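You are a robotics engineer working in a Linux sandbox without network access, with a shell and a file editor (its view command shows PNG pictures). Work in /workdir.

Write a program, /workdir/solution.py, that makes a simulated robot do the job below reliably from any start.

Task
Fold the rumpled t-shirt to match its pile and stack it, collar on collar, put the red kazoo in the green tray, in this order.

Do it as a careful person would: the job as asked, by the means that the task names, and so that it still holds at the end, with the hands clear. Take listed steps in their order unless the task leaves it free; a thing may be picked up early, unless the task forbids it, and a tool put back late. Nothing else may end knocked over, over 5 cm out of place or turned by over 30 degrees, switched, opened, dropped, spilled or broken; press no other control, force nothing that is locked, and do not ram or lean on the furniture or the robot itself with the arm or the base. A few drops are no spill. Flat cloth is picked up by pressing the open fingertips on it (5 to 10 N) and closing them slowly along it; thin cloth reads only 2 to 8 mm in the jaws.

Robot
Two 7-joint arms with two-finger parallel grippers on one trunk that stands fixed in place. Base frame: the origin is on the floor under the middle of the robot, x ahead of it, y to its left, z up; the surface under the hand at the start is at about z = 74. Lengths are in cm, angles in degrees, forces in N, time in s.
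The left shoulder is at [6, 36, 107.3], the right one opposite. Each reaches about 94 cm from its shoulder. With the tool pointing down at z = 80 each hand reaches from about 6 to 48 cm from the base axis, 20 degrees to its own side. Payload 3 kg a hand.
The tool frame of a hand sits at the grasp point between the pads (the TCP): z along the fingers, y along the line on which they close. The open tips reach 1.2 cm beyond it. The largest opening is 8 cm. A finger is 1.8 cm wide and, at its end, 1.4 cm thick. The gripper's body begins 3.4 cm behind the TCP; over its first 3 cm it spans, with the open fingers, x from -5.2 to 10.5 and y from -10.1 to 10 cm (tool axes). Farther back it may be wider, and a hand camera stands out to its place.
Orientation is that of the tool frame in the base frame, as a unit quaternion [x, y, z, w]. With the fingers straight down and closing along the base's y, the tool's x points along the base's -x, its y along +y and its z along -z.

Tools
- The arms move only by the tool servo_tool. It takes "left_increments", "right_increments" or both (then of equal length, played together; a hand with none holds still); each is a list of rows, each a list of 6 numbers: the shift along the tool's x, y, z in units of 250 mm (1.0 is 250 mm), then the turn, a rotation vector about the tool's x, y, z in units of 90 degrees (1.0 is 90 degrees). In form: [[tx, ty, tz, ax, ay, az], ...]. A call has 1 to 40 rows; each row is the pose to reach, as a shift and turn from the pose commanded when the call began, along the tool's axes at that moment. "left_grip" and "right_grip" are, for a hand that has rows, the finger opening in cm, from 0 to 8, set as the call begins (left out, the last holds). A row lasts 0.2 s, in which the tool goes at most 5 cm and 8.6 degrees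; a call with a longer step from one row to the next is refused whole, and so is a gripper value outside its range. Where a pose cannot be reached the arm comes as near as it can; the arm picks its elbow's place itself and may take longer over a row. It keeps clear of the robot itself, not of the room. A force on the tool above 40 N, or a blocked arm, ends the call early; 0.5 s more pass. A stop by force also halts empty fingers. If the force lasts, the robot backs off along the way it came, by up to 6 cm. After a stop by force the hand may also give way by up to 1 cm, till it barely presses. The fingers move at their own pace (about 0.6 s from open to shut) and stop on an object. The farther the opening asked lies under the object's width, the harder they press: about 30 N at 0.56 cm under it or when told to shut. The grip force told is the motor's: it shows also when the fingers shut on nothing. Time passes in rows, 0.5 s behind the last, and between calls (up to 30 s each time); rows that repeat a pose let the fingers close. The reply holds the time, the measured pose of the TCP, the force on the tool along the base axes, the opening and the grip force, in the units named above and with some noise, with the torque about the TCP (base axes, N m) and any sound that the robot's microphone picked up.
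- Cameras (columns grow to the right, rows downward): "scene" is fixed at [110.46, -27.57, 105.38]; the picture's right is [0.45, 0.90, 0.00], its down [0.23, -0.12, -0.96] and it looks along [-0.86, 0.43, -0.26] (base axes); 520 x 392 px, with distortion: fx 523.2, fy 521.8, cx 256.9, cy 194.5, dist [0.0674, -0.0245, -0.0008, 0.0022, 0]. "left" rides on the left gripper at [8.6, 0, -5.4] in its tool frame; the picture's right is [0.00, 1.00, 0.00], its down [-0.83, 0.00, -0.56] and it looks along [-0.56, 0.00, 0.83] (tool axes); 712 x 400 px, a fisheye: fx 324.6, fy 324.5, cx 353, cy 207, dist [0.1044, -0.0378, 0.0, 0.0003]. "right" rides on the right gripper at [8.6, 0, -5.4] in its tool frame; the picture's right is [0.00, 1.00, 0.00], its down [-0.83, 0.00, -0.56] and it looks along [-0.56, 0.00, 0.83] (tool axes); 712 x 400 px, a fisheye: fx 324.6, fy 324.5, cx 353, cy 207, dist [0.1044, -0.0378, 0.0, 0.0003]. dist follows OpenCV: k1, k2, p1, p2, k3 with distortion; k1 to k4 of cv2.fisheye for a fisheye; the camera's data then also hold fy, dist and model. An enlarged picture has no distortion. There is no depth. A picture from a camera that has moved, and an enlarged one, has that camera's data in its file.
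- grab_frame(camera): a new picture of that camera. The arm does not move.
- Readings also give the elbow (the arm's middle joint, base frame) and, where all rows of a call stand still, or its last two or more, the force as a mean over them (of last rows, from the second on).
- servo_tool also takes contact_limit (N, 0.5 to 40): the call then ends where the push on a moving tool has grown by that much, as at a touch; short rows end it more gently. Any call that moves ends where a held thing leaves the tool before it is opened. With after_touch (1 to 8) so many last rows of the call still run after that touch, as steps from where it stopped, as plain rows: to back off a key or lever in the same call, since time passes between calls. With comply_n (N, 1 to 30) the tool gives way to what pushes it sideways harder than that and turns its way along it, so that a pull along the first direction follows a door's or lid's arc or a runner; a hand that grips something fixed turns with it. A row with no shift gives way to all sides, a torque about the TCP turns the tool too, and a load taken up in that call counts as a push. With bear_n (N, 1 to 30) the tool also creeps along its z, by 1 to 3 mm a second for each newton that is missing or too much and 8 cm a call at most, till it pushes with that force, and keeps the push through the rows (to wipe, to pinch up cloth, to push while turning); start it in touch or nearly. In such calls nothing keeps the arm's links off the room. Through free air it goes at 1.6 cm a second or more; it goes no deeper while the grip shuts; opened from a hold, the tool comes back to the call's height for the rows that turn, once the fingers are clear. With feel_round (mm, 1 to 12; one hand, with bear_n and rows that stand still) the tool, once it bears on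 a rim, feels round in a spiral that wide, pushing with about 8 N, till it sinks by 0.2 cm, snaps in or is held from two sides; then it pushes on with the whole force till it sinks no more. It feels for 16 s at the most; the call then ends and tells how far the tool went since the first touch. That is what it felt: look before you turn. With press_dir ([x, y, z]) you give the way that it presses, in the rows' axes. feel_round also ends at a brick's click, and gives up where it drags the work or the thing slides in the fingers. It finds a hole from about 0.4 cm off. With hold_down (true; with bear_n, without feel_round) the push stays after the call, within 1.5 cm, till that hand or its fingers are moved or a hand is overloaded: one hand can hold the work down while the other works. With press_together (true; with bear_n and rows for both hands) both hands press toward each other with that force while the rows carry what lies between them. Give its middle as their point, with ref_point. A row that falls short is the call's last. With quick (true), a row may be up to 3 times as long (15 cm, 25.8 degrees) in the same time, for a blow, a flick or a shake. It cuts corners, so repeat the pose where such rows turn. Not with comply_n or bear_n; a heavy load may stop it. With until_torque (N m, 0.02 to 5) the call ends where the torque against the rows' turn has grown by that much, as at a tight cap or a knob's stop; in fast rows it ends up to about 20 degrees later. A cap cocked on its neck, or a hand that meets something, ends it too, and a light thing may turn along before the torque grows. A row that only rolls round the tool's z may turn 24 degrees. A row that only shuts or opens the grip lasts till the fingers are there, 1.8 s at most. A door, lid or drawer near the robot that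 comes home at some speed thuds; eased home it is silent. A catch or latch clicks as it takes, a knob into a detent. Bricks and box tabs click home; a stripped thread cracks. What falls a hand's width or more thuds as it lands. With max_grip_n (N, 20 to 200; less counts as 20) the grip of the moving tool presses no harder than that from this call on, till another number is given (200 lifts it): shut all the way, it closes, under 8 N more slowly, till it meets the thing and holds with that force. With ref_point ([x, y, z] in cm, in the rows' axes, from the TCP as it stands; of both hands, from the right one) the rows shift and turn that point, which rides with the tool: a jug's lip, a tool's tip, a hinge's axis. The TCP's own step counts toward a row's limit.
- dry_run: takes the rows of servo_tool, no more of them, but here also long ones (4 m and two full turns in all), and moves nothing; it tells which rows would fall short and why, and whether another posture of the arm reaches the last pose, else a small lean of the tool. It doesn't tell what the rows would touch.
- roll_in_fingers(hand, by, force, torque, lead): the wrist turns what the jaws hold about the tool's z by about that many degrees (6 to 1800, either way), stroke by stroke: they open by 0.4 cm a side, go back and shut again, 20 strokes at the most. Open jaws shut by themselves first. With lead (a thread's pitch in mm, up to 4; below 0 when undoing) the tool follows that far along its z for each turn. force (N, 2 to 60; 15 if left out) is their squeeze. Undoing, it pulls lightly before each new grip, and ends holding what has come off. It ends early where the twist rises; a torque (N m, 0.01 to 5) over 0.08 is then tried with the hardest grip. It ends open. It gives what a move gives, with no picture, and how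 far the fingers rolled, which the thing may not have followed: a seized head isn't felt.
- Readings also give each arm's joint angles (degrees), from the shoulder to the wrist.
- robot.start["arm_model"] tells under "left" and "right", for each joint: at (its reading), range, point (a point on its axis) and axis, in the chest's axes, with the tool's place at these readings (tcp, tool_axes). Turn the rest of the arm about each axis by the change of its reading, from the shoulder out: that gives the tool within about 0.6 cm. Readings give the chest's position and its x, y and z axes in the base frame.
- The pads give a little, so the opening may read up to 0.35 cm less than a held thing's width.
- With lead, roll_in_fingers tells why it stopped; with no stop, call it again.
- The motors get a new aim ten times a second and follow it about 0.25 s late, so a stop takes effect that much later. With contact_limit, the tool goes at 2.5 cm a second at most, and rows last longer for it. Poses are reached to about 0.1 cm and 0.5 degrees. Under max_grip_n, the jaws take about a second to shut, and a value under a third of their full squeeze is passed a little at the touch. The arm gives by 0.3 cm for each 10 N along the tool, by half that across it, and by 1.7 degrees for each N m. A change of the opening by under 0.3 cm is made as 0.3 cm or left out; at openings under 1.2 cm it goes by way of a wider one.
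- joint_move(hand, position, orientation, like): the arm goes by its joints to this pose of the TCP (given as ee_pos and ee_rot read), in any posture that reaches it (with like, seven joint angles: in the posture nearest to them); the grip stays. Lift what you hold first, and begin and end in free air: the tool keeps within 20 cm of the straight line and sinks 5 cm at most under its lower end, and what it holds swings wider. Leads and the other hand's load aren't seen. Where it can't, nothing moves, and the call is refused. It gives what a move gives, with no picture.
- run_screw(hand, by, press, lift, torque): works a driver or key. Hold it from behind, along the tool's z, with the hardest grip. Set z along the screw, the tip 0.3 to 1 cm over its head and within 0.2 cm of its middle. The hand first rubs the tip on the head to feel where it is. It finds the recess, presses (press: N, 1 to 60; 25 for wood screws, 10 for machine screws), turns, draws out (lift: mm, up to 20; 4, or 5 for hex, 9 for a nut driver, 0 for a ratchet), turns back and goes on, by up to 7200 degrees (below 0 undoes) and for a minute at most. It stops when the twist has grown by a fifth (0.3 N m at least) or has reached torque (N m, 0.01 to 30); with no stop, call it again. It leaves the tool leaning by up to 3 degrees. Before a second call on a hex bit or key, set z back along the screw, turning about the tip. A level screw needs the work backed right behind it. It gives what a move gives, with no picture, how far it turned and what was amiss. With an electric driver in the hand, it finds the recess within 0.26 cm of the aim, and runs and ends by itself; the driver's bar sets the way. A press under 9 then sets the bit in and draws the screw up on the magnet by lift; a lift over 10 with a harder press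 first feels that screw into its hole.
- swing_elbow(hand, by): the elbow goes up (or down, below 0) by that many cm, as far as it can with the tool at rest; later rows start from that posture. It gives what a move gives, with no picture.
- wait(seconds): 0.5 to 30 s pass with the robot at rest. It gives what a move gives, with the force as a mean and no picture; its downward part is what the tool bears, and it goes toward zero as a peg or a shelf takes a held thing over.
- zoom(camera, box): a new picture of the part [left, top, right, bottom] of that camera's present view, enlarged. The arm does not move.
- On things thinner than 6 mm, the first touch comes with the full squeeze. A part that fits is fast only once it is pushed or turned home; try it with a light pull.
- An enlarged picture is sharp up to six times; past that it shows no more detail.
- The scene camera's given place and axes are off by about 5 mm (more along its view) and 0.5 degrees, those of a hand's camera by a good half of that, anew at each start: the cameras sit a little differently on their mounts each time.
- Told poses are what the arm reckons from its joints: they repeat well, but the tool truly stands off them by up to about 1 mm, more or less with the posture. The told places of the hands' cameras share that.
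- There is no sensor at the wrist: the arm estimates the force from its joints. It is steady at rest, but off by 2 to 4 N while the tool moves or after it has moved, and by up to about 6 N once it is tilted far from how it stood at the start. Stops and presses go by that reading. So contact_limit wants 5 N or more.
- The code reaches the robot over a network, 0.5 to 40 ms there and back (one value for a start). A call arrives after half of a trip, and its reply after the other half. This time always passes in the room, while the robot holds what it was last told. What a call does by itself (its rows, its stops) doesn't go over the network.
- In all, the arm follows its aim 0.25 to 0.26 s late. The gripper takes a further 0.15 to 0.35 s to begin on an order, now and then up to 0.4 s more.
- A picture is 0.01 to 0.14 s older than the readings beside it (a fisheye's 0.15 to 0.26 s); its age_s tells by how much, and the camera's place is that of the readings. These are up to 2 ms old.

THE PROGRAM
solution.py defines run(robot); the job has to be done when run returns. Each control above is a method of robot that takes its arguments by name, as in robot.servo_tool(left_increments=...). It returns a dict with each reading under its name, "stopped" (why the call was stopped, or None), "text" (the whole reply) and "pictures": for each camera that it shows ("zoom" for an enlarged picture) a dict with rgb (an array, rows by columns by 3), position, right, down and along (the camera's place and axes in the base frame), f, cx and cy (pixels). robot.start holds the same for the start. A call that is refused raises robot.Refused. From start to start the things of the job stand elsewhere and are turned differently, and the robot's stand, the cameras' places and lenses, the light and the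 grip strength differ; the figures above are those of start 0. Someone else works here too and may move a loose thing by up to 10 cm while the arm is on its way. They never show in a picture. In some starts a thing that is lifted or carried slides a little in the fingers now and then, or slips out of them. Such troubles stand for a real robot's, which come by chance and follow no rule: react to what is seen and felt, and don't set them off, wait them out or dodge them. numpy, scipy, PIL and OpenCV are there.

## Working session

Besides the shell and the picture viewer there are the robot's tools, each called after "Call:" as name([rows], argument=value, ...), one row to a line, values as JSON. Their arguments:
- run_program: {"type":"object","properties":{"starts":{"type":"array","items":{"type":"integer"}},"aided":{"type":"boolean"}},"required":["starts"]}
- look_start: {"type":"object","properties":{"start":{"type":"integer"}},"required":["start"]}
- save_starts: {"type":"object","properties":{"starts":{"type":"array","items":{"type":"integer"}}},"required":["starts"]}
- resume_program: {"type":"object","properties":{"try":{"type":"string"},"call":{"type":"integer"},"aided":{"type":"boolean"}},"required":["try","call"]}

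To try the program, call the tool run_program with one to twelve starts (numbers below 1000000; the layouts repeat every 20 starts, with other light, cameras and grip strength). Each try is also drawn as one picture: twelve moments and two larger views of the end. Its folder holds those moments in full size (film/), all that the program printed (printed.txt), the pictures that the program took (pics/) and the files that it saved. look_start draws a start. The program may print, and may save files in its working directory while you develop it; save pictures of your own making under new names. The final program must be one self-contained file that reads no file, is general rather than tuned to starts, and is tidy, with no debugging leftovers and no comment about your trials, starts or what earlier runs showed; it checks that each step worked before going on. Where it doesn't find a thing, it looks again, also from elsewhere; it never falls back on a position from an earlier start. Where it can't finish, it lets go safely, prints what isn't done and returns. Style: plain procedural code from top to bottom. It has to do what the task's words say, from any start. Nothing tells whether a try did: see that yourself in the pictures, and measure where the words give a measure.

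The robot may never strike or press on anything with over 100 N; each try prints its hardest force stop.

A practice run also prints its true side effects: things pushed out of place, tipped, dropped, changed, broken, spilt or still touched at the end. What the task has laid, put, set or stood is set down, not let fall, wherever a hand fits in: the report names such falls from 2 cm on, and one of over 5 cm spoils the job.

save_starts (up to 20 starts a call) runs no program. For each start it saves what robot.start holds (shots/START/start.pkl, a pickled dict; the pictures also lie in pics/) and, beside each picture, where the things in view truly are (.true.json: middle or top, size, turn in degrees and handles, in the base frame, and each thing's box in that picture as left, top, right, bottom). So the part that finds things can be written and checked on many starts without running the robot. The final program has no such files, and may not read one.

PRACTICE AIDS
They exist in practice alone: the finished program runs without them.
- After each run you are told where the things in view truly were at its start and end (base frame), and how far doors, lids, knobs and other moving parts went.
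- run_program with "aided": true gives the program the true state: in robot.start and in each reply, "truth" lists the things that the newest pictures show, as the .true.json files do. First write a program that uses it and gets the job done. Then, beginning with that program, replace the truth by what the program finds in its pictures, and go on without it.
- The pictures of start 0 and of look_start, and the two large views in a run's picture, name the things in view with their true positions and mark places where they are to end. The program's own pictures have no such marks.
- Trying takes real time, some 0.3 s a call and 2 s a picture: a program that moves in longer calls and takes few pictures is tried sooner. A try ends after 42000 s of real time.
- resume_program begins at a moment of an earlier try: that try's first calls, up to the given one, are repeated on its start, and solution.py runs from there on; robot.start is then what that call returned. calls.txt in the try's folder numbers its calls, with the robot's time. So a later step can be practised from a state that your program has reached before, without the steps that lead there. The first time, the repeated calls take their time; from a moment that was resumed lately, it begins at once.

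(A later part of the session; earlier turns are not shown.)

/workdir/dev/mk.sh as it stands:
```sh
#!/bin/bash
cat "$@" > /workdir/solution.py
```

View /workdir/dev/t.png

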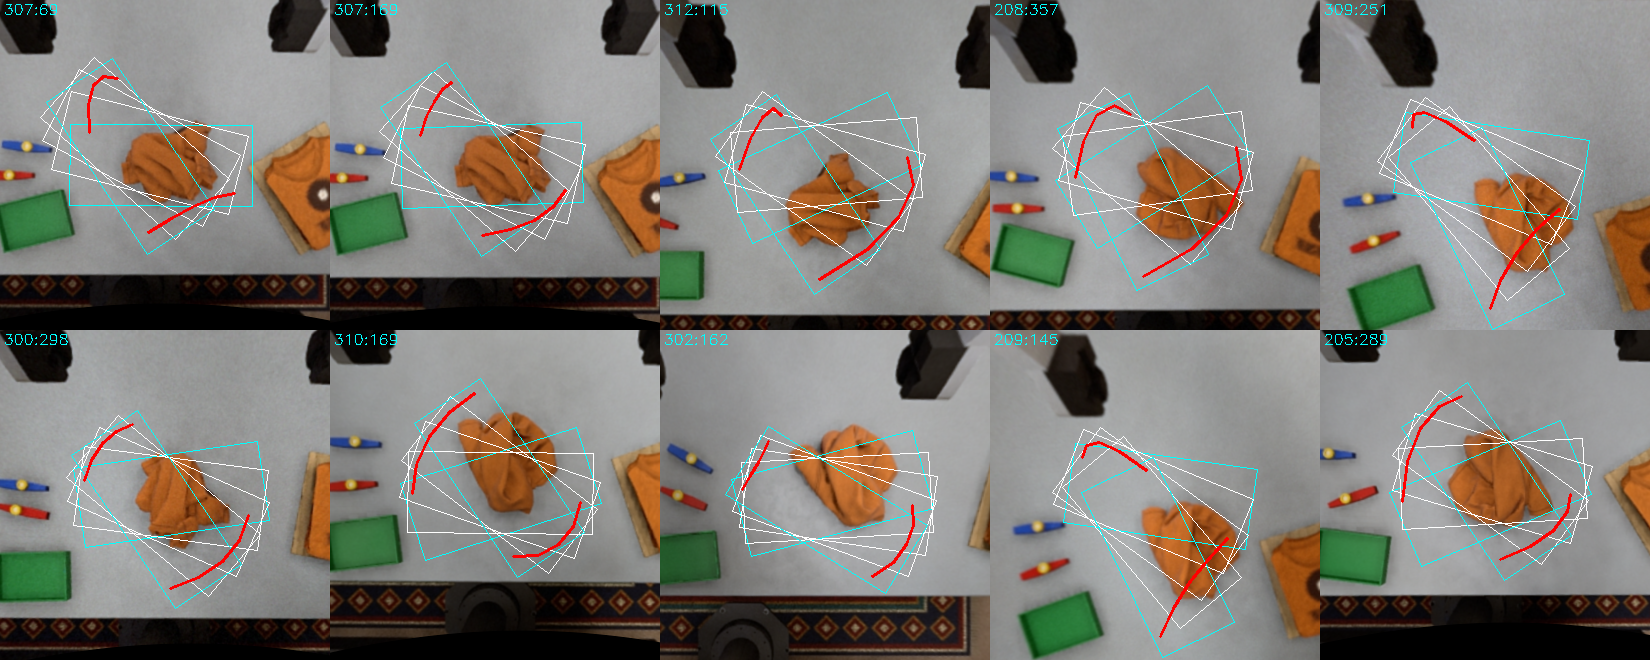

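```bash
cd /workdir && diff old/final_025.py solution.py; awk 'length>120' solution.py | wc -l; wc -l solution.py; ls src
```

```text
1144a1145,1156
>     def slid(points, part, bow):
>         """Points of the strip on their way, as it turns about its middle and that bows aside by so much."""
>         start, goal = strip["hem"] + long / 2 * unit(strip["angle"]), hem + long / 2 * unit(angle)
>         middle = start + part * (goal - start) + 4 * part * (1 - part) * bow
>         return middle + turned(points - [long / 2, 0], strip["angle"] + part * turn)
> 
>     def sweep_cost(bow):
>         spots = np.array([slid(lattice(0, long, 19), part, bow) for part in (0.25, 0.5, 0.75)])
>         return crowding(spots, 5).sum() + 0.1 * bow @ bow
> 
>     bow = min(np.array(list(product(range(-3, 4), range(-6, 7)))), key=sweep_cost)
> 
1146,1148c1158,1159
<         return {hand: [pose_at(hand, strip["hem"] + part * (hem - strip["hem"])
<                                + turned(ends[hand], strip["angle"] + part * turn), TABLE + 2.6,
<                                pose[3] + part * turn, turned(pose[4:], part * turn)) for part in (0.25, 0.5, 0.75, 1)]
---
>         return {hand: [pose_at(hand, slid(ends[hand], part, bow), TABLE + 2.6, pose[3] + part * turn,
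>                                turned(pose[4:], part * turn)) for part in (0.25, 0.5, 0.75, 1)]
0
1584 solution.py
a_base.py
b_table.py
c_shirt.py
d_cloth.py
d_fold.py
d_stack.py
e_kazoo.py
f_run.py
hook.py
mk.sh
mkx.sh
probe.py
t_blue.py
x0.py
x1.py
x2.py
xh.py
xh_cases.py
xk.py
xr.py
```

```bash
cd /workdir && grep -n "that bows aside" -r src && sed -n 1120,1185p solution.py && cat src/mk.sh
```

```text
src/d_fold.py:171:        """Points of the strip on their way, as it turns about its middle and that bows aside by so much."""
def plan_half_fold(strip, lows):
    for poses, paths in (way for low in lows for way in islice(half_fold_ways(strip, low), 4)):
        if reachable({hand: way_in(hand, pose) + [pose] + paths[hand] for hand, pose in poses.items()}):
            return poses, paths
    return None


def shift_strip(strip):
    """Slide the strip by a leading corner at each end to where both hands have room for the half fold."""
    long, left = strip["long"], np.sign(unit(strip["angle"])[1])
    ends = dict(zip(HANDS, np.array([[long - 4.5, 0], [2, 0]])[::int(left)]))

    def cost(angle):
        moves = everywhere(list(ends.values()), angle) - strip["hem"] - turned(list(ends.values()), strip["angle"])
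        return (lying_cost(everywhere(lattice(-3, long, 19), angle)) + strain(ends.items(), angle)
                + 2 * half_fold_cost(turned(STRIP[:, ::-1], angle)) + 0.1 * length(moves).sum(1))

    _, hem, angle = best_place(90 * left + np.arange(-64, 1, 8), cost)
    turn = wrap(angle - strip["angle"])
    for end in ends.values():
        shift = hem + turned(end, angle) - strip["hem"] - turned(end, strip["angle"])
        end[1] = np.interp(end[0], [0, long], [6.2, 7.6]) * np.sign(shift @ across(unit(strip["angle"] + turn / 2)))
        while at(now["room"], strip["hem"] + turned(end, strip["angle"])) < 4 and abs(end[0] - long / 2) > 11:
            end[0] -= np.sign(end[0] - long / 2)

    def slid(points, part, bow):
        """Points of the strip on their way, as it turns about its middle and that bows aside by so much."""
        start, goal = strip["hem"] + long / 2 * unit(strip["angle"]), hem + long / 2 * unit(angle)
        middle = start + part * (goal - start) + 4 * part * (1 - part) * bow
        return middle + turned(points - [long / 2, 0], strip["angle"] + part * turn)

    def sweep_cost(bow):
        spots = np.array([slid(lattice(0, long, 19), part, bow) for part in (0.25, 0.5, 0.75)])
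        return crowding(spots, 5).sum() + 0.1 * bow @ bow

    bow = min(np.array(list(product(range(-3, 4), range(-6, 7)))), key=sweep_cost)

    def way(poses):
        return {hand: [pose_at(hand, slid(ends[hand], part, bow), TABLE + 2.6, pose[3] + part * turn,
                               turned(pose[4:], part * turn)) for part in (0.25, 0.5, 0.75, 1)]
                for hand, pose in poses.items()}

    poses = choose({hand: pinch_poses(hand, strip["hem"] + turned(end, strip["angle"]), strip["angle"] + 90, turn)
                    for hand, end in ends.items()}, way)
    if poses and pinch(poses, 3) and move(way(poses), 2.5):
        let_go({hand: 2 * np.sign(end[0] - long / 2) * unit(angle) for hand, end in ends.items()})
        now["shirt"] = hem + long / 2 * unit(angle)
        return angle
    put_down()
    return strip["angle"]


def fold_in_half(toward):
    """Fold the upper half over onto the hem, so that the chest is on top; tell whether that was done."""
    for attempt in range(4):
        strip = see_strip(toward)
        if strip is None:
            return False
        toward, plan = strip["angle"], plan_half_fold(strip, (3.4, 4.1, 5.2)[:2 + attempt])
        if plan is None:
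            toward = shift_strip(strip)
            continue
        poses, paths = plan
        folded = (move({hand: way_in(hand, pose) for hand, pose in poses.items()}, 9, grip=5)
                  and pinch(poses, 5, 7) and move(paths, 3))
        if folded:
#!/bin/bash
# mk.sh dev : with the log hook; mk.sh : the final file
cd /workdir/src; F="a_base.py b_table.py c_shirt.py d_cloth.py d_fold.py d_stack.py e_kazoo.py f_run.py"
if [ "$1" = dev ]; then cat $F $2 hook.py > ../solution.py; else cat $F | grep -v -E '^\s*note\(|# dev$' > ../solution.py; fi
```

```bash
cd /workdir && sed -i 's|"""Points of the strip on their way, as it turns about its middle and that bows aside by so much."""|"""Where points of the strip are part way: it turns about its middle, whose path bows aside by bow."""|' src/d_fold.py && src/mk.sh && awk 'length>120' solution.py | wc -l && python -m py_compile solution.py && timeout 500 python dev/mock.py 0 2>&1 | tail -5; cp solution.py old/final_026.py; cp -r src old/src_026; cat solution.py | sed -n 1,420p
```

```text
0
SHIFT [54.3 -9.4] [53.4 -4.2] -62
FOLD [ 37.3 -15.8] [71.1  6.1]
DRAG True [ 51.8 -48.3] [51.6, -49.2]
kazoo at [36.9 21.5 76.1] 92 tray {'name': 'green tray', 'centre': [36.9, 21.5, 75.2], 'size': [16.0, 11.0, 2.5], 'yaw': -88.0, 'tilt': 0, 'foot_top_z': [74.0, 76.5]}
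T 156.1 pics 17
"""Fold the rumpled t-shirt, stack it on its pile, then put the red kazoo in the green tray.

Lengths are in cm and angles in degrees, in the base frame. A hand's pose is
[x, y, z, yaw, lean_x, lean_y]: with yaw 0 the fingers close along y, and the lean
is the level direction in which they point, as long as their angle from the vertical.
"""
from contextlib import suppress
from itertools import islice, product

import cv2
import numpy as np
from scipy.interpolate import interp1d
from scipy.ndimage import gaussian_filter1d
from scipy.spatial import cKDTree
from scipy.spatial.transform import Rotation

TABLE = 74.0
HANDS = ("left", "right")
SIDE = {"left": 1, "right": -1}
SHOULDER = {"left": np.array([6, 36, 107.3]), "right": np.array([6, -36, 107.3])}
DOWN = Rotation.from_quat([0, 1, 0, 0])
NEAREST, REACH = 23.0, 68.0  # from the shoulder to the wrist

# Maps of the table have x down the rows and y along the columns.
CELL = 0.2
CORNER = np.array([12.0, -104.0])
GRID = np.stack(np.meshgrid(np.arange(450), np.arange(820), indexing="ij"), -1) * CELL + CORNER

now = {}  # the robot, its last reply, the poses it was sent to and what is known of the table


class Failed(Exception):
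    """A step cannot be finished."""


# ---------------------------------------------------------------- geometry

def unit(angle):
    return np.array([np.cos(np.radians(angle)), np.sin(np.radians(angle))])


def heading(vector):
    return np.degrees(np.arctan2(vector[1], vector[0]))


def wrap(angle, period=360):
    return (angle + period / 2) % period - period / 2


def length(vector):
    return np.linalg.norm(vector, axis=-1)


def across(vector):
    return np.array([-vector[1], vector[0]])


def turned(points, angle):
    return np.asarray(points, float) @ np.array([unit(angle), across(unit(angle))])


def frame(pose):
    lean = Rotation.from_rotvec([pose[5], -pose[4], 0], degrees=True)
    return lean * Rotation.from_euler("z", pose[3], degrees=True) * DOWN


def rectangle(middle, angle, long, wide):
    return middle + turned(np.array([[1, 1], [1, -1], [-1, -1], [-1, 1]]) * [long / 2, wide / 2], angle)


def lattice(first, last, wide):
    """Points at most 5 cm apart over a band that runs along x."""
    return np.array(list(product(np.linspace(first, last, int((last - first) / 5) + 2),
                                 np.linspace(-wide / 2, wide / 2, int(wide / 5) + 2))))


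def mirrored(point, origin, normal):
    return point - 2 * ((point - origin) @ normal) * normal


def wrist_distance(hand, pose, shifts=np.zeros(2)):
    """How far the wrist is from the shoulder in this pose, or with the pose shifted over the table."""
    angle = np.radians(length(pose[4:]))
    fingers = np.append(np.radians(pose[4:]) * np.sinc(angle / np.pi), -np.cos(angle))
    arm = pose[:3] + shifts @ np.eye(2, 3) - 20.7 * fingers - SHOULDER[hand]
    along = arm @ fingers
    return np.hypot(along, np.sqrt(np.maximum(length(arm) ** 2 - along ** 2, 0)) - 8.8)


def in_reach(hand, pose, farthest=REACH):
    """The pose, leaning away from the shoulder or toward it as much as it takes to get there."""
    pose = np.array(pose, float)
    outward = unit(heading(pose[:3] - SHOULDER[hand]))
    while wrist_distance(hand, pose) > farthest and pose[4:] @ outward < 45:
        pose[4:] += outward
    while wrist_distance(hand, pose) < NEAREST and pose[4:] @ outward > -45:
        pose[4:] -= outward
    return pose


def pose_at(hand, place, z, yaw, lean=(0, 0)):
    return in_reach(hand, [*place, z, yaw, *lean])


def middle_yaw(hand, place):
    """The yaw in the middle of the wrist's range, which goes 164 degrees either way."""
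    return heading(place - SHOULDER[hand][:2]) - 45 * SIDE[hand]


def easy_yaw(hand, place, yaw, period=180):
    """Of the yaws that close the fingers alike, the one nearest to the middle of the wrist's range."""
    return middle_yaw(hand, place) + wrap(yaw - middle_yaw(hand, place), period)


# ---------------------------------------------------------------- moving

def measured(hand, near_yaw):
    rotation = Rotation.from_quat(now["reply"][hand + "_ee_rot"])
    fingers = rotation.apply([0, 0, 1])
    lean = unit(heading(fingers)) * np.degrees(np.arccos(np.clip(-fingers[2], -1, 1)))
    spin = frame([0, 0, 0, near_yaw, *lean]).inv() * rotation
    yaw = near_yaw - spin.as_rotvec(degrees=True)[2]
    return np.concatenate([now["reply"][hand + "_ee_pos"], [yaw], lean])


def gap(hand):
    return now["reply"][hand + "_finger_gap"]


def increments(paths):
    """The rows for the robot that take each hand from where it is through its poses."""
    orders = {}
    for hand, poses in paths.items():
        back = frame(now[hand]).inv()
        orders[hand + "_increments"] = [
            [*back.apply(pose[:3] - now[hand][:3]) / 25, *(back * frame(pose)).as_rotvec(degrees=True) / 90]
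            for pose in poses]
    return orders


def reachable(paths):
    return "short" not in now["robot"].dry_run(**increments(paths))["text"]


def rows_along(paths, steps):
    """The hands' poses, row by row, on the straight ways between their way points."""
    rows = [np.array([now[hand] for hand in paths])]
    for goals, step in zip(zip(*paths.values()), steps):
        line = np.linspace(rows[-1], goals, 13)
        line[1:] = [[in_reach(hand, pose, REACH + 2) for hand, pose in zip(paths, poses)] for poses in line[1:]]
        legs = np.diff(line, axis=0)
        effort = np.maximum(length(legs[..., :3]) / step, length(legs[..., 3:]) / (20 if step > 5 else 7.6))
        total = np.append(0, np.cumsum(effort.max(1) + 1e-6))
        count = max(1, int(np.ceil(total[-1] - 0.01)))
        rows += list(interp1d(total, line, axis=0)(np.linspace(0, total[-1], count + 1)[1:]))
    return np.array(rows[1:])


def move(paths, steps, grip=None, pressing=False, **options):
    """Take each hand through its way points, at so many cm a row; tell whether they got there."""
    steps = np.broadcast_to(steps, len(next(iter(paths.values()))))
    rows = rows_along(paths, steps)
    if max(steps) > 5:
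        options["quick"] = True
    if grip is not None:
        options.update({hand + "_grip": grip for hand in paths})
    while len(rows):
        part = rows[:40]
        now["reply"] = now["robot"].servo_tool(**increments(dict(zip(paths, part.swapaxes(0, 1)))), **options)
        errors = np.array([[measured(hand, pose[3]) - pose for hand, pose in zip(paths, row)] for row in part])
        misses = np.maximum(length(errors[..., :3]), length(errors[..., 3:]) / 3.5)
        last = np.flatnonzero(misses.max(1) <= max(misses.max(1).min(), 1.5))[-1]
        for hand, pose, error, miss in zip(paths, part[last], errors[last], misses[last]):
            exact = last == len(part) - 1 and not now["reply"]["stopped"] and miss < (1.0 if pressing else 0.35)
            now[hand] = pose if exact else pose + error
        if now["reply"]["stopped"] or misses[last].max() > 1.5:
            return False
        rows = rows_along({hand: rows[last + 1:, index] for index, hand in enumerate(paths)},
                          [9 if max(steps) > 5 else 4.9] * len(rows))
    return True


def raised(hand, by):
    return now[hand] + [0, 0, by, 0, 0, 0]


def rest_pose(hand):
    return pose_at(hand, [40, 38 * SIDE[hand]], 108, -30 * SIDE[hand])


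def way_to(hand, goal):
    """Way points that go up and away from the trunk first, and rest at the goal."""
    return [np.maximum(now[hand], [38, -np.inf, TABLE + 16, *now[hand][3:]])] + [goal] * 3


def travel(goals, grip=8):
    """Take empty hands to their goals; by their joints where the way is barred or the arm has become twisted."""
    if not move({hand: way_to(hand, goal) for hand, goal in goals.items()}, 9, grip=grip):
        for hand, goal in goals.items():
            move({hand: way_to(hand, goal)}, 9)
    for hand, goal in goals.items():
        short = length(now[hand] - goal) > 4 and now[hand][2] > TABLE + 12
        twisted = abs(now["reply"][hand + "_joint angles"][2]) > 50 and now[hand][2] > TABLE + 25
        if short or twisted:
            with suppress(now["robot"].Refused):
                now["reply"] = now["robot"].joint_move(
                    hand=hand, position=goal[:3].tolist(), orientation=frame(goal).as_quat().tolist(),
                    like=list(now["robot"].start[hand + "_joint angles"]))
                now[hand] = measured(hand, goal[3])
        if length(now[hand][:3] - goal[:3]) > 20:
            raise Failed(f"the {hand} arm is blocked")


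# ---------------------------------------------------------------- seeing

def project(picture, points):
    offset = np.asarray(points, np.float32) - np.float32(picture["position"])
    x, y, z = (offset @ np.float32(picture[axis]) for axis in ("right", "down", "along"))
    if picture.get("model") == "fisheye":
        radius = np.hypot(x, y) + 1e-6
        angle = np.arctan2(radius, z)
        scale = angle * np.polyval([*picture["dist"][::-1], 1], angle ** 2) / radius
        scale = np.where(angle < 1.2, scale, 1e4)
    else:
        scale = 1 / np.maximum(z, 1e-3)
    return np.stack([picture["f"] * x * scale + picture["cx"],
                     picture.get("fy", picture["f"]) * y * scale + picture["cy"]], -1).astype(np.float32)


def from_above(picture, z, grid=GRID):
    """The picture as a map of the level plane at z, with the grey table's colour as 1."""
    pixels = picture["rgb"][::4, ::4].reshape(-1, 3).astype(np.float32)
    grey = pixels[(pixels.min(1) > 0.62 * pixels.max(1)) & (pixels.max(1) > 45)]
    white = np.median(grey, 0) if len(grey) else np.float32([110] * 3)
    image = cv2.GaussianBlur(picture["rgb"].astype(np.float32), (0, 0), 0.6) / white
    spots = project(picture, np.dstack([grid, np.full(grid.shape[:2], z)]))
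    return cv2.remap(image, spots, None, cv2.INTER_LINEAR)


def coloured(image, name):
    red, green, blue = np.moveaxis(image, -1, 0)
    warm = (green - blue) / np.maximum(red - blue, 1e-3)  # 0 is red, 1 is yellow
    if name == "orange":
        return (red > 0.2) & (warm > 0.26) & (green < 0.69 * red) & (blue < 0.42 * red)
    if name == "red":
        return (red > 0.3) & (abs(warm) < 0.24) & (np.maximum(green, blue) < 0.68 * red)
    if name == "green":
        return (green > 0.15) & (np.maximum(red, blue) < 0.85 * green)
    if name == "blue":
        return (blue > 0.25) & (np.maximum(red, green) < 0.76 * blue)
    return (image.min(-1) > 0.75 * image.max(-1)) & (image.min(-1) > 0.4)


def grown(mask, by):
    """The mask widened by so many cm, or narrowed if that is negative."""
    if by < 0:
        return ~grown(~mask, -by)
    return cv2.distanceTransform((~mask).astype(np.uint8), cv2.DIST_L2, 5) * CELL <= by


def patches(mask, least):
    """The mask's patches of at least so many square cm, largest first and with their holes filled."""
    contours = cv2.findContours(mask.astype(np.uint8), cv2.RETR_EXTERNAL, cv2.CHAIN_APPROX_NONE)[0]
    contours = [contour for contour in contours if cv2.contourArea(contour) * CELL ** 2 >= least]
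    contours.sort(key=cv2.contourArea, reverse=True)
    return [cv2.drawContours(np.zeros(mask.shape, np.uint8), [contour], -1, 1, -1) > 0 for contour in contours]


def polygon(points):
    cells = np.round((np.asarray(points) - CORNER)[:, ::-1] / CELL).astype(np.int32)
    return cv2.fillPoly(np.zeros(GRID.shape[:2], np.uint8), [cells], 1) > 0


def hull(points):
    return cv2.convexHull(np.float32(points))[:, 0]


def at(image, points):
    cells = np.round((np.asarray(points) - CORNER) / CELL).astype(int)
    cells = np.clip(cells, 0, np.array(image.shape[:2]) - 1)
    return image[cells[..., 0], cells[..., 1]]


def box(mask):
    """Middle, length, width and long direction of the smallest rectangle round a patch."""
    middle, (first, second), angle = cv2.minAreaRect(np.float32(GRID[mask]))
    return np.array(middle), max(first, second), min(first, second), angle + 90 * (second > first)


def view_pose(hand, place, height, yaw=0, lean=28):
    """Where the hand holds its camera so high over a place, or as little aslant as its reach allows."""
    for slant in range(0, 41, 2):
        pose = np.concatenate([[0, 0, 0, yaw], (slant - lean) * unit(yaw)])
        up, back = height * unit(slant)
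        pose[:3] = np.append(place - back * unit(yaw), TABLE + up) - frame(pose).apply([8.6, 0, -5.4])
        if wrist_distance(hand, pose) < REACH:
            break
    return pose


def snap(hand, region=None):
    """A picture from this hand's camera, enlarged to the given points if there are any."""
    if region is None:
        return now["robot"].grab_frame(camera=hand)["pictures"][hand]
    pose, lens = now[hand], now["robot"].start["pictures"][hand]
    axes = frame(pose).apply([[8.6, 0, -5.4], [0, 1, 0], [-0.83, 0, -0.56], [-0.56, 0, 0.83]])
    camera = dict(lens, position=pose[:3] + axes[0], right=axes[1], down=axes[2], along=axes[3])
    spots = project(camera, np.column_stack([region, np.full(len(region), TABLE)]))
    limits = np.clip([spots.min(0), spots.max(0)], 0, lens["rgb"].shape[1::-1])
    return now["robot"].zoom(camera=hand, box=[int(value) for value in limits.ravel()])["pictures"]["zoom"]


def look(hand, place, height, yaw=0):
    travel({hand: view_pose(hand, place, height, yaw)})
    return snap(hand)


# ---------------------------------------------------------------- the table

def table_top(picture, image):
    """The rectangle round the grey top, leaving out the part of the picture that shows the fingers."""
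    spots = (project(picture, np.dstack([GRID, np.full(GRID.shape[:2], TABLE)]))
             - [picture["cx"], picture["cy"]]) / picture["f"]
    fingers = (spots[..., 1] > 0.22) & (abs(spots[..., 0]) > 0.27)
    grey = patches(grown(coloured(image, "grey") & ~fingers, -1.0), 500)
    if not grey:
        return np.zeros_like(fingers)
    return grown(polygon(cv2.boxPoints(cv2.minAreaRect(np.float32(GRID[grey[0]])))), 0.6)


def things_of(image, colour):
    """The patches that may be the green tray or a kazoo, joined across small gaps such as a kazoo's cap."""
    mask = coloured(image, colour) & grown(now["table"], -1.0)
    for shirt in patches(grown(coloured(image, "orange") & now["table"], 0.4), 60):
        mask &= ~grown(shirt, 0.4)
    solid = grown(grown(mask, -0.25), 0.45) & mask
    found = patches(grown(grown(solid, 2.5), -2.45) | solid, 6)
    if colour == "green":
        return [polygon(hull(GRID[patch])) for patch in found if box(patch)[2] > 6]
    return [patch for patch in found if 6 < box(patch)[1] < 16 and box(patch)[2] < 6]


def squareness(mask):
    _, long, wide, _ = box(mask)
    return mask.sum() * CELL ** 2 / (long * wide)


def white_label(picture, z, region):
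    """Where the white middle of the print lies on the plane at z, or None."""
    image = from_above(picture, z)
    dark = grown(grown((image[..., 0] < 0.6 * np.median(image[region, 0])) & region, 0.4), -0.4)
    for disc in patches(dark, 14):
        label = grown(polygon(hull(GRID[disc])), -0.8) & (image[..., 2] > 0.55)
        if label.sum() * CELL ** 2 > 0.8:
            return GRID[label].mean(0)
    return None


def read_print(picture, z, region):
    """The print's middle and the direction from its lettering up to the collar, or None."""
    label = white_label(picture, z, region)
    if label is None:
        return None
    text = np.array([[x, y] for x in np.arange(-6.7, -4.6, 0.25) for y in np.arange(-4.5, 4.6, 0.25)])
    angles = np.arange(-180, 180)
    shade = from_above(picture, z, label + np.array([turned(text, angle) for angle in angles]))[..., 0].mean(1)
    return label, angles[gaussian_filter1d(shade, 4, mode="wrap").argmin()]


def survey():
    """Find the table, the pile, the rumpled shirt and the things to keep clear of."""
    for place in ([47, -15], [54, -34], [47, 4], [60, -20]):
        travel({"left": rest_pose("left"), "right": view_pose("right", place, 62, lean=22)})
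        picture = snap("right")
        image = from_above(picture, TABLE)
        now["table"] = table_top(picture, image)
        shirts = sorted(patches(coloured(image, "orange") & now["table"], 150), key=squareness)
        things = [things_of(image, colour) for colour in ("green", "red", "blue")]
        if len(shirts) >= 2 and things[0] and things[1]:
            now["things"] = grown(np.any(sum(things, []), 0), 0.3)
            now["blue kazoos"] = [box(patch) for patch in things_of(from_above(picture, TABLE + 1.2), "blue")[:1]]
            return picture, shirts
    raise Failed("the shirt, its pile, the kazoo and the tray were not all found")


def pile_height(first, second, region):
    """The height at which two pictures agree on the place of the top shirt's print, or None."""
    spots = [white_label(picture, TABLE, region) for picture in (first, second)]
    if spots[0] is None or spots[1] is None:
        return None
    slopes = [(spot - picture["position"][:2]) / (picture["position"][2] - TABLE)
              for spot, picture in zip(spots, (first, second))]
    change = slopes[0] - slopes[1]
    return TABLE + (spots[0] - spots[1]) @ change / (change @ change)


def note_room():
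    """Map how far each place lies from the pile, from the pile or any other thing, and inside the table's edge."""
    areas = {"off pile": ~now["board"], "room": ~(now["board"] | now["things"]), "inside": now["table"]}
    for name, free in areas.items():
        ins, outs = (cv2.distanceTransform(side.astype(np.uint8), cv2.DIST_L2, 5) for side in (free, ~free))
        now[name] = (ins - outs) * CELL


def note_things(picture):
    """Keep clear of the tray and the kazoos also where they have been moved to."""
    image = from_above(picture, TABLE + 1)
    for colour in ("green", "red", "blue"):
        for patch in things_of(image, colour)[:1]:
            if (patch & ~grown(now["things"], 1.5)).sum() * CELL ** 2 > 4:
                now["things"] |= patch
                note_room()


def read_pile(picture, top, near):
    """Note the top shirt's place, size and collar direction; tell whether it was seen."""
    mask = coloured(from_above(picture, top - 1), "orange") & now["table"]
    found = [patch for patch in patches(grown(grown(mask, -2), 2.1) & mask, 250) if squareness(patch) > 0.85]
    if not found:
        return False
```

Call:
run_program(starts=[401,403,406,407,408,409,411,412,413,416,417,418], aided=false)

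```text
start 401: the program ran to its end; ended at 211 s after 92 calls; force stops 1, the hardest at 40 N; side effects: none; picture: runs/026_start401/film.png
truly, at the start (base frame, cm): orange t-shirt middle [52.5, -18.2, 76.7], its own corners (two of the hem, then the upper outer ends) [[51.8, -19.0, 74.1], [57.2, -16.9, 74.1], [61.0, -15.5, 74.2], [43.8, -21.3, 74.1]], the middle of its top edge [62.8, -20.9, 74.3], 24% lying open; red kazoo middle [51.0, 24.7, 75.3], turned -112.0 degrees; green tray top [37.0, 21.3, 74.5], turned -69.0 degrees; blue kazoo middle [59.9, 18.5, 75.3], turned -98.0 degrees; green tray middle [37.0, 21.3, 75.2], turned -69.0 degrees
truly, at the end (base frame, cm): orange t-shirt middle [45.7, -57.1, 80.4], its own corners (two of the hem, then the upper outer ends) [[52.9, -57.8, 79.8], [51.1, -64.5, 79.6], [46.2, -62.4, 80.2], [45.8, -56.2, 80.0]], the middle of its top edge [54.8, -65.0, 79.1], 28% lying open; red kazoo middle [37.1, 21.1, 75.8], turned -71.0 degrees; green tray top [37.0, 21.3, 74.5], turned -69.0 degrees; folded orange t-shirt middle [45.9, -57.4, 77.9], turned -116.0 degrees; green tray middle [37.0, 21.3, 75.2], turned -69.0 degrees; shirt board middle [46.4, -58.0, 74.4], turned -117.0 degrees; blue kazoo middle [59.9, 18.5, 75.3], turned -98.0 degrees

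start 403: the program ran to its end; ended at 237 s after 106 calls; force stops 0; side effects: none; picture: runs/026_start403/film.png
truly, at the start (base frame, cm): orange t-shirt middle [60.0, -7.9, 76.8], its own corners (two of the hem, then the upper outer ends) [[66.3, -9.8, 74.2], [63.5, -1.1, 74.2], [60.5, 1.7, 74.1], [64.3, -16.2, 74.1]], the middle of its top edge [50.1, -5.7, 74.2], 20% lying open; red kazoo middle [57.5, 30.3, 75.3], turned -99.0 degrees; green tray top [43.8, 30.3, 74.5], turned -85.0 degrees; green tray middle [43.8, 30.3, 75.2], turned -85.0 degrees; blue kazoo middle [64.6, 28.7, 75.3], turned -100.0 degrees; folded orange t-shirt middle [56.6, -37.3, 77.9], turned -86.0 degrees; folded orange t-shirt middle [57.2, -37.8, 75.8], turned -89.0 degrees; shirt board middle [57.3, -37.6, 74.4], turned -88.0 degrees
truly, at the end (base frame, cm): orange t-shirt middle [55.8, -36.8, 80.3], its own corners (two of the hem, then the upper outer ends) [[59.5, -26.3, 79.9], [60.3, -40.2, 79.7], [60.2, -34.5, 79.8], [60.4, -38.8, 79.7]], the middle of its top edge [67.6, -38.8, 79.1], 28% lying open; red kazoo middle [43.8, 30.6, 75.8], turned -86.0 degrees; green tray top [43.8, 30.3, 74.5], turned -85.0 degrees; folded orange t-shirt middle [56.6, -37.3, 77.9], turned -86.0 degrees; green tray middle [43.8, 30.3, 75.2], turned -85.0 degrees; folded orange t-shirt middle [57.2, -37.8, 75.8], turned -89.0 degrees; shirt board middle [57.3, -37.6, 74.4], turned -88.0 degrees; blue kazoo middle [64.1, 28.8, 75.3], turned -108.0 degrees

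start 406: the program ran to its end; ended at 229 s after 99 calls; force stops 0; side effects: none; picture: runs/026_start406/film.png
truly, at the start (base frame, cm): orange t-shirt middle [58.1, -6.9, 76.8], its own corners (two of the hem, then the upper outer ends) [[52.4, -3.6, 74.2], [53.2, -12.8, 74.2], [55.5, -16.1, 74.1], [55.8, 2.2, 74.1]], the middle of its top edge [67.3, -11.3, 74.2], 21% lying open; red kazoo middle [55.2, 25.4, 75.3], turned -68.0 degrees; green tray top [40.5, 25.1, 74.5], turned -94.0 degrees; green tray middle [40.5, 25.1, 75.2], turned -94.0 degrees; blue kazoo middle [63.6, 31.3, 75.3], turned -79.0 degrees; folded orange t-shirt middle [56.6, -37.9, 77.9], turned -74.0 degrees; folded orange t-shirt middle [57.3, -38.3, 75.8], turned -76.0 degrees; shirt board middle [57.3, -38.1, 74.4], turned -75.0 degrees
truly, at the end (base frame, cm): orange t-shirt middle [55.3, -37.7, 80.2], its own corners (two of the hem, then the upper outer ends) [[63.3, -32.3, 79.5], [63.9, -40.7, 79.8], [59.7, -34.9, 79.8], [58.6, -34.3, 80.3]], the middle of its top edge [66.6, -35.4, 79.1], 29% lying open; red kazoo middle [40.7, 25.4, 75.8], turned -96.0 degrees; green tray top [40.5, 25.1, 74.5], turned -94.0 degrees; folded orange t-shirt middle [56.6, -38.0, 77.9], turned -74.0 degrees; green tray middle [40.5, 25.1, 75.2], turned -94.0 degrees; folded orange t-shirt middle [57.3, -38.3, 75.8], turned -76.0 degrees; shirt board middle [57.3, -38.1, 74.4], turned -75.0 degrees; blue kazoo middle [63.6, 31.3, 75.3], turned -79.0 degrees

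start 407: the program ran to its end; ended at 439 s after 200 calls; force stops 2, the hardest at 40 N; side effects: none; picture: runs/026_start407/film.png
truly, at the start (base frame, cm): orange t-shirt middle [53.3, -16.7, 76.8], its own corners (two of the hem, then the upper outer ends) [[48.4, -12.3, 74.2], [47.2, -21.4, 74.2], [48.7, -25.1, 74.1], [53.0, -7.4, 74.1]], the middle of its top edge [61.3, -23.0, 74.2], 20% lying open; red kazoo middle [50.5, 21.0, 75.3], turned -90.0 degrees; green tray top [40.0, 15.1, 74.5], turned -76.0 degrees; blue kazoo middle [57.1, 16.9, 75.3], turned -97.0 degrees; folded orange t-shirt middle [46.6, -49.6, 77.9], turned -58.0 degrees; folded orange t-shirt middle [47.4, -49.7, 75.8], turned -61.0 degrees; shirt board middle [47.4, -49.5, 74.4], turned -59.0 degrees; green tray middle [40.0, 15.1, 75.2], turned -76.0 degrees
truly, at the end (base frame, cm): orange t-shirt middle [46.2, -50.4, 80.3], its own corners (two of the hem, then the upper outer ends) [[51.7, -42.6, 81.0], [53.0, -45.6, 79.8], [47.9, -57.1, 80.1], [50.4, -52.2, 80.7]], the middle of its top edge [56.2, -47.2, 79.6], 25% lying open; red kazoo middle [43.5, 14.2, 75.8], turned -76.0 degrees; green tray top [43.5, 14.5, 74.5], turned -76.0 degrees; folded orange t-shirt middle [46.6, -49.6, 77.9], turned -58.0 degrees; folded orange t-shirt middle [47.4, -49.7, 75.8], turned -61.0 degrees; shirt board middle [47.4, -49.5, 74.4], turned -59.0 degrees; green tray middle [43.5, 14.5, 75.2], turned -76.0 degrees; blue kazoo middle [56.4, 17.2, 75.3], turned -108.0 degrees

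start 408: the program ran to its end; ended at 267 s after 117 calls; force stops 0; side effects: none; picture: runs/026_start408/film.png
truly, at the start (base frame, cm): orange t-shirt middle [53.6, -14.1, 76.7], its own corners (two of the hem, then the upper outer ends) [[53.8, -15.2, 74.1], [55.5, -9.6, 74.1], [56.8, -5.8, 74.2], [50.7, -22.9, 74.1]], the middle of its top edge [62.2, -7.7, 74.3], 25% lying open; red kazoo middle [50.8, 24.4, 75.3], turned -91.0 degrees; green tray top [40.1, 20.9, 74.5], turned -105.0 degrees; green tray middle [40.1, 20.9, 75.2], turned -105.0 degrees; blue kazoo middle [58.1, 25.7, 75.3], turned -94.0 degrees; folded orange t-shirt middle [47.4, -45.1, 77.9], turned -113.0 degrees; folded orange t-shirt middle [47.7, -45.8, 75.8], turned -115.0 degrees; shirt board middle [47.9, -45.7, 74.4], turned -114.0 degrees
truly, at the end (base frame, cm): orange t-shirt middle [46.9, -44.7, 80.3], its own corners (two of the hem, then the upper outer ends) [[57.1, -46.4, 79.3], [50.7, -52.6, 80.2], [50.8, -42.2, 80.4], [47.3, -46.8, 79.7]], the middle of its top edge [57.4, -50.1, 79.0], 27% lying open; red kazoo middle [40.5, 20.7, 75.8], turned -105.0 degrees; green tray top [40.1, 20.9, 74.5], turned -105.0 degrees; folded orange t-shirt middle [47.3, -45.1, 77.9], turned -113.0 degrees; folded orange t-shirt middle [47.7, -45.8, 75.8], turned -116.0 degrees; shirt board middle [47.9, -45.7, 74.4], turned -114.0 degrees; green tray middle [40.1, 20.9, 75.2], turned -105.0 degrees; blue kazoo middle [58.1, 25.7, 75.3], turned -94.0 degrees

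start 409: the program ran to its end; ended at 253 s after 109 calls; force stops 0; side effects: none; picture: runs/026_start409/film.png
truly, at the start (base frame, cm): orange t-shirt middle [50.2, -6.3, 76.7], its own corners (two of the hem, then the upper outer ends) [[50.5, -5.3, 74.1], [46.2, -9.2, 74.1], [43.2, -11.9, 74.2], [57.1, -0.2, 74.1]], the middle of its top edge [39.5, -7.5, 74.3], 24% lying open; red kazoo middle [44.9, 26.8, 75.3], turned -70.0 degrees; green tray top [32.0, 22.8, 74.5], turned -71.0 degrees; blue kazoo middle [54.5, 28.2, 75.3], turned -83.0 degrees; green tray middle [32.0, 22.8, 75.2], turned -71.0 degrees; folded orange t-shirt middle [42.3, -36.2, 77.9], turned -72.0 degrees; folded orange t-shirt middle [43.0, -36.5, 75.8], turned -74.0 degrees; shirt board middle [43.0, -36.3, 74.4], turned -73.0 degrees
truly, at the end (base frame, cm): orange t-shirt middle [42.8, -35.0, 80.3], its own corners (two of the hem, then the upper outer ends) [[51.3, -29.0, 81.2], [50.2, -33.0, 79.8], [44.6, -39.9, 79.7], [45.9, -37.9, 80.7]], the middle of its top edge [52.4, -30.4, 80.3], 24% lying open; red kazoo middle [31.4, 23.2, 75.8], turned -72.0 degrees; green tray top [31.6, 23.3, 74.5], turned -72.0 degrees; folded orange t-shirt middle [43.1, -34.5, 77.9], turned -72.0 degrees; folded orange t-shirt middle [43.8, -34.9, 75.8], turned -74.0 degrees; shirt board middle [44.0, -34.1, 74.4], turned -73.0 degrees; blue kazoo middle [54.5, 28.2, 75.3], turned -82.0 degrees; green tray middle [31.6, 23.3, 75.2], turned -72.0 degrees

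start 411: the program ran to its end; ended at 202 s after 89 calls; force stops 0; side effects: none; picture: runs/026_start411/film.png
truly, at the start (base frame, cm): orange t-shirt middle [52.9, -12.5, 76.8], its own corners (two of the hem, then the upper outer ends) [[46.4, -13.1, 74.2], [52.2, -20.2, 74.2], [56.0, -21.6, 74.1], [45.9, -6.4, 74.1]], the middle of its top edge [63.0, -10.9, 74.2], 20% lying open; red kazoo middle [50.8, 21.0, 75.3], turned -99.0 degrees; green tray top [39.6, 22.6, 74.5], turned -76.0 degrees; blue kazoo middle [56.6, 24.6, 75.3], turned -95.0 degrees; green tray middle [39.6, 22.6, 75.2], turned -76.0 degrees; folded orange t-shirt middle [46.4, -47.8, 77.9], turned -55.0 degrees; folded orange t-shirt middle [47.2, -47.9, 75.8], turned -57.0 degrees; shirt board middle [47.1, -47.7, 74.4], turned -56.0 degrees
truly, at the end (base frame, cm): orange t-shirt middle [46.4, -47.7, 80.3], its own corners (two of the hem, then the upper outer ends) [[52.3, -39.9, 79.5], [52.4, -42.9, 79.5], [49.0, -43.0, 80.1], [48.0, -48.2, 81.2]], the middle of its top edge [55.6, -43.1, 79.5], 28% lying open; red kazoo middle [39.0, 22.4, 75.8], turned -76.0 degrees; green tray top [39.6, 22.6, 74.5], turned -76.0 degrees; folded orange t-shirt middle [46.3, -47.8, 77.9], turned -55.0 degrees; folded orange t-shirt middle [47.2, -47.9, 75.8], turned -57.0 degrees; shirt board middle [47.1, -47.7, 74.4], turned -56.0 degrees; green tray middle [39.6, 22.6, 75.2], turned -76.0 degrees; blue kazoo middle [56.6, 24.6, 75.3], turned -95.0 degrees

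start 412: the program ran to its end; ended at 591 s after 237 calls; force stops 0; side effects: none; picture: runs/026_start412/film.png
truly, at the start (base frame, cm): orange t-shirt middle [53.0, -12.2, 76.8], its own corners (two of the hem, then the upper outer ends) [[46.6, -10.8, 74.2], [50.1, -19.3, 74.2], [53.3, -21.8, 74.1], [48.0, -4.3, 74.1]], the middle of its top edge [63.1, -13.5, 74.2], 20% lying open; red kazoo middle [49.2, 29.0, 75.3], turned -106.0 degrees; green tray top [36.6, 25.6, 74.5], turned -90.0 degrees; blue kazoo middle [58.7, 22.9, 75.3], turned -81.0 degrees; green tray middle [36.6, 25.6, 75.2], turned -90.0 degrees
truly, at the end (base frame, cm): orange t-shirt middle [46.0, -51.5, 80.2], its own corners (two of the hem, then the upper outer ends) [[53.9, -53.5, 80.0], [52.9, -55.4, 79.6], [51.4, -50.8, 79.9], [47.5, -56.5, 80.2]], the middle of its top edge [55.3, -57.7, 79.5], 28% lying open; red kazoo middle [36.8, 25.5, 75.8], turned -92.0 degrees; green tray top [36.6, 25.6, 74.5], turned -90.0 degrees; folded orange t-shirt middle [46.7, -53.0, 77.9], turned -123.0 degrees; green tray middle [36.6, 25.6, 75.2], turned -90.0 degrees; folded orange t-shirt middle [46.9, -53.8, 75.8], turned -125.0 degrees; shirt board middle [47.1, -53.6, 74.4], turned -124.0 degrees; blue kazoo middle [58.7, 22.9, 75.3], turned -81.0 degrees

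start 413: the program ran to its end; ended at 408 s after 174 calls; force stops 0; side effects: none; picture: runs/026_start413/film.png
truly, at the start (base frame, cm): orange t-shirt middle [60.6, -18.1, 76.7], its own corners (two of the hem, then the upper outer ends) [[61.7, -18.0, 74.1], [56.3, -15.7, 74.1], [52.6, -14.0, 74.2], [69.0, -21.9, 74.1]], the middle of its top edge [55.1, -8.9, 74.3], 24% lying open; red kazoo middle [54.1, 19.2, 75.3], turned -84.0 degrees; green tray top [42.9, 15.6, 74.5], turned -74.0 degrees; blue kazoo middle [64.3, 18.8, 75.3], turned -86.0 degrees; green tray middle [42.9, 15.6, 75.2], turned -74.0 degrees; folded orange t-shirt middle [52.2, -52.2, 77.9], turned -52.0 degrees; folded orange t-shirt middle [53.0, -52.3, 75.8], turned -55.0 degrees; shirt board middle [53.0, -52.1, 74.4], turned -53.0 degrees
truly, at the end (base frame, cm): orange t-shirt middle [52.1, -52.8, 80.2], its own corners (two of the hem, then the upper outer ends) [[55.9, -42.0, 79.3], [60.3, -48.8, 79.9], [53.4, -46.7, 80.7], [54.0, -55.1, 81.0]], the middle of its top edge [61.2, -47.5, 79.1], 29% lying open; red kazoo middle [42.8, 15.9, 75.8], turned -74.0 degrees; green tray top [42.9, 15.6, 74.5], turned -74.0 degrees; folded orange t-shirt middle [52.2, -52.3, 77.9], turned -52.0 degrees; folded orange t-shirt middle [53.0, -52.3, 75.8], turned -55.0 degrees; shirt board middle [53.0, -52.1, 74.4], turned -53.0 degrees; green tray middle [42.9, 15.6, 75.2], turned -74.0 degrees

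start 416: the program ran to its end; ended at 282 s after 124 calls; force stops 0; side effects: none; picture: runs/026_start416/film.png
truly, at the start (base frame, cm): orange t-shirt middle [55.1, -22.3, 76.8], its own corners (two of the hem, then the upper outer ends) [[61.4, -20.5, 74.2], [54.3, -14.7, 74.2], [50.3, -13.9, 74.1], [63.1, -27.0, 74.1]], the middle of its top edge [45.5, -25.8, 74.2], 20% lying open; red kazoo middle [49.1, 12.0, 75.3], turned -116.0 degrees; green tray top [36.2, 16.2, 74.5], turned -97.0 degrees; blue kazoo middle [58.4, 16.3, 75.3], turned -81.0 degrees; green tray middle [36.2, 16.2, 75.2], turned -97.0 degrees; folded orange t-shirt middle [48.8, -59.1, 77.9], turned -111.0 degrees
truly, at the end (base frame, cm): orange t-shirt middle [48.2, -58.7, 80.3], its own corners (two of the hem, then the upper outer ends) [[56.3, -57.8, 79.9], [53.0, -65.1, 79.7], [55.5, -57.6, 80.0], [49.5, -59.3, 80.0]], the middle of its top edge [58.4, -64.4, 79.1], 28% lying open; red kazoo middle [36.2, 16.7, 75.8], turned -96.0 degrees; green tray top [36.2, 16.2, 74.5], turned -97.0 degrees; folded orange t-shirt middle [48.7, -59.1, 77.9], turned -111.0 degrees; green tray middle [36.2, 16.2, 75.2], turned -97.0 degrees; folded orange t-shirt middle [49.1, -59.9, 75.8], turned -113.0 degrees; shirt board middle [49.3, -59.7, 74.4], turned -112.0 degrees; blue kazoo middle [58.4, 16.3, 75.3], turned -81.0 degrees

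start 417: the program ran to its end; ended at 488 s after 211 calls; force stops 0; side effects: none; picture: runs/026_start417/film.png
truly, at the start (base frame, cm): orange t-shirt middle [53.0, -12.1, 76.8], its own corners (two of the hem, then the upper outer ends) [[46.6, -10.7, 74.2], [49.9, -19.2, 74.2], [53.1, -21.8, 74.1], [48.2, -4.2, 74.1]], the middle of its top edge [63.0, -13.8, 74.2], 20% lying open; red kazoo middle [49.3, 25.0, 75.3], turned -95.0 degrees; green tray top [37.0, 20.0, 74.5], turned -110.0 degrees; blue kazoo middle [58.3, 23.7, 75.3], turned -116.0 degrees; green tray middle [37.0, 20.0, 75.2], turned -110.0 degrees; folded orange t-shirt middle [46.6, -54.1, 77.9], turned -70.0 degrees
truly, at the end (base frame, cm): orange t-shirt middle [46.4, -54.0, 80.3], its own corners (two of the hem, then the upper outer ends) [[55.4, -49.4, 80.4], [54.8, -53.0, 80.6], [49.2, -52.1, 80.0], [48.7, -57.2, 80.3]], the middle of its top edge [56.5, -52.2, 80.3], 25% lying open; red kazoo middle [37.4, 20.4, 75.8], turned -109.0 degrees; green tray top [37.0, 20.0, 74.5], turned -110.0 degrees; folded orange t-shirt middle [46.6, -54.2, 77.9], turned -70.0 degrees; folded orange t-shirt middle [47.3, -54.4, 75.8], turned -73.0 degrees; green tray middle [37.0, 20.0, 75.2], turned -110.0 degrees; shirt board middle [47.3, -54.2, 74.4], turned -71.0 degrees; blue kazoo middle [58.3, 23.7, 75.3], turned -116.0 degrees

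start 418: the program ran to its end; ended at 472 s after 208 calls; force stops 0; side effects: none; picture: runs/026_start418/film.png
truly, at the start (base frame, cm): orange t-shirt middle [53.0, -6.1, 76.7], its own corners (two of the hem, then the upper outer ends) [[52.1, -5.6, 74.1], [55.3, -10.5, 74.1], [57.3, -14.0, 74.2], [48.2, 1.7, 74.1]], the middle of its top edge [52.5, -16.8, 74.3], 24% lying open; red kazoo middle [51.1, 26.0, 75.3], turned 92.0 degrees; green tray top [40.2, 24.2, 74.5], turned -78.0 degrees; blue kazoo middle [59.9, 28.0, 75.3], turned -97.0 degrees; green tray middle [40.2, 24.2, 75.2], turned -78.0 degrees; folded orange t-shirt middle [47.1, -46.0, 77.9], turned -77.0 degrees; folded orange t-shirt middle [47.8, -46.4, 75.8], turned -79.0 degrees; shirt board middle [47.8, -46.2, 74.4], turned -78.0 degrees
truly, at the end (base frame, cm): orange t-shirt middle [46.9, -46.4, 80.3], its own corners (two of the hem, then the upper outer ends) [[54.6, -43.9, 80.7], [56.0, -47.0, 79.8], [48.8, -40.5, 80.4], [47.5, -47.6, 80.7]], the middle of its top edge [57.3, -46.6, 80.0], 24% lying open; red kazoo middle [40.0, 23.9, 75.8], turned 103.0 degrees; green tray top [40.2, 24.2, 74.5], turned -78.0 degrees; folded orange t-shirt middle [47.0, -46.1, 77.9], turned -77.0 degrees; folded orange t-shirt middle [47.8, -46.4, 75.8], turned -79.0 degrees; shirt board middle [47.8, -46.2, 74.4], turned -78.0 degrees; green tray middle [40.2, 24.2, 75.2], turned -78.0 degrees; blue kazoo middle [59.9, 28.0, 75.3], turned -97.0 degrees
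```

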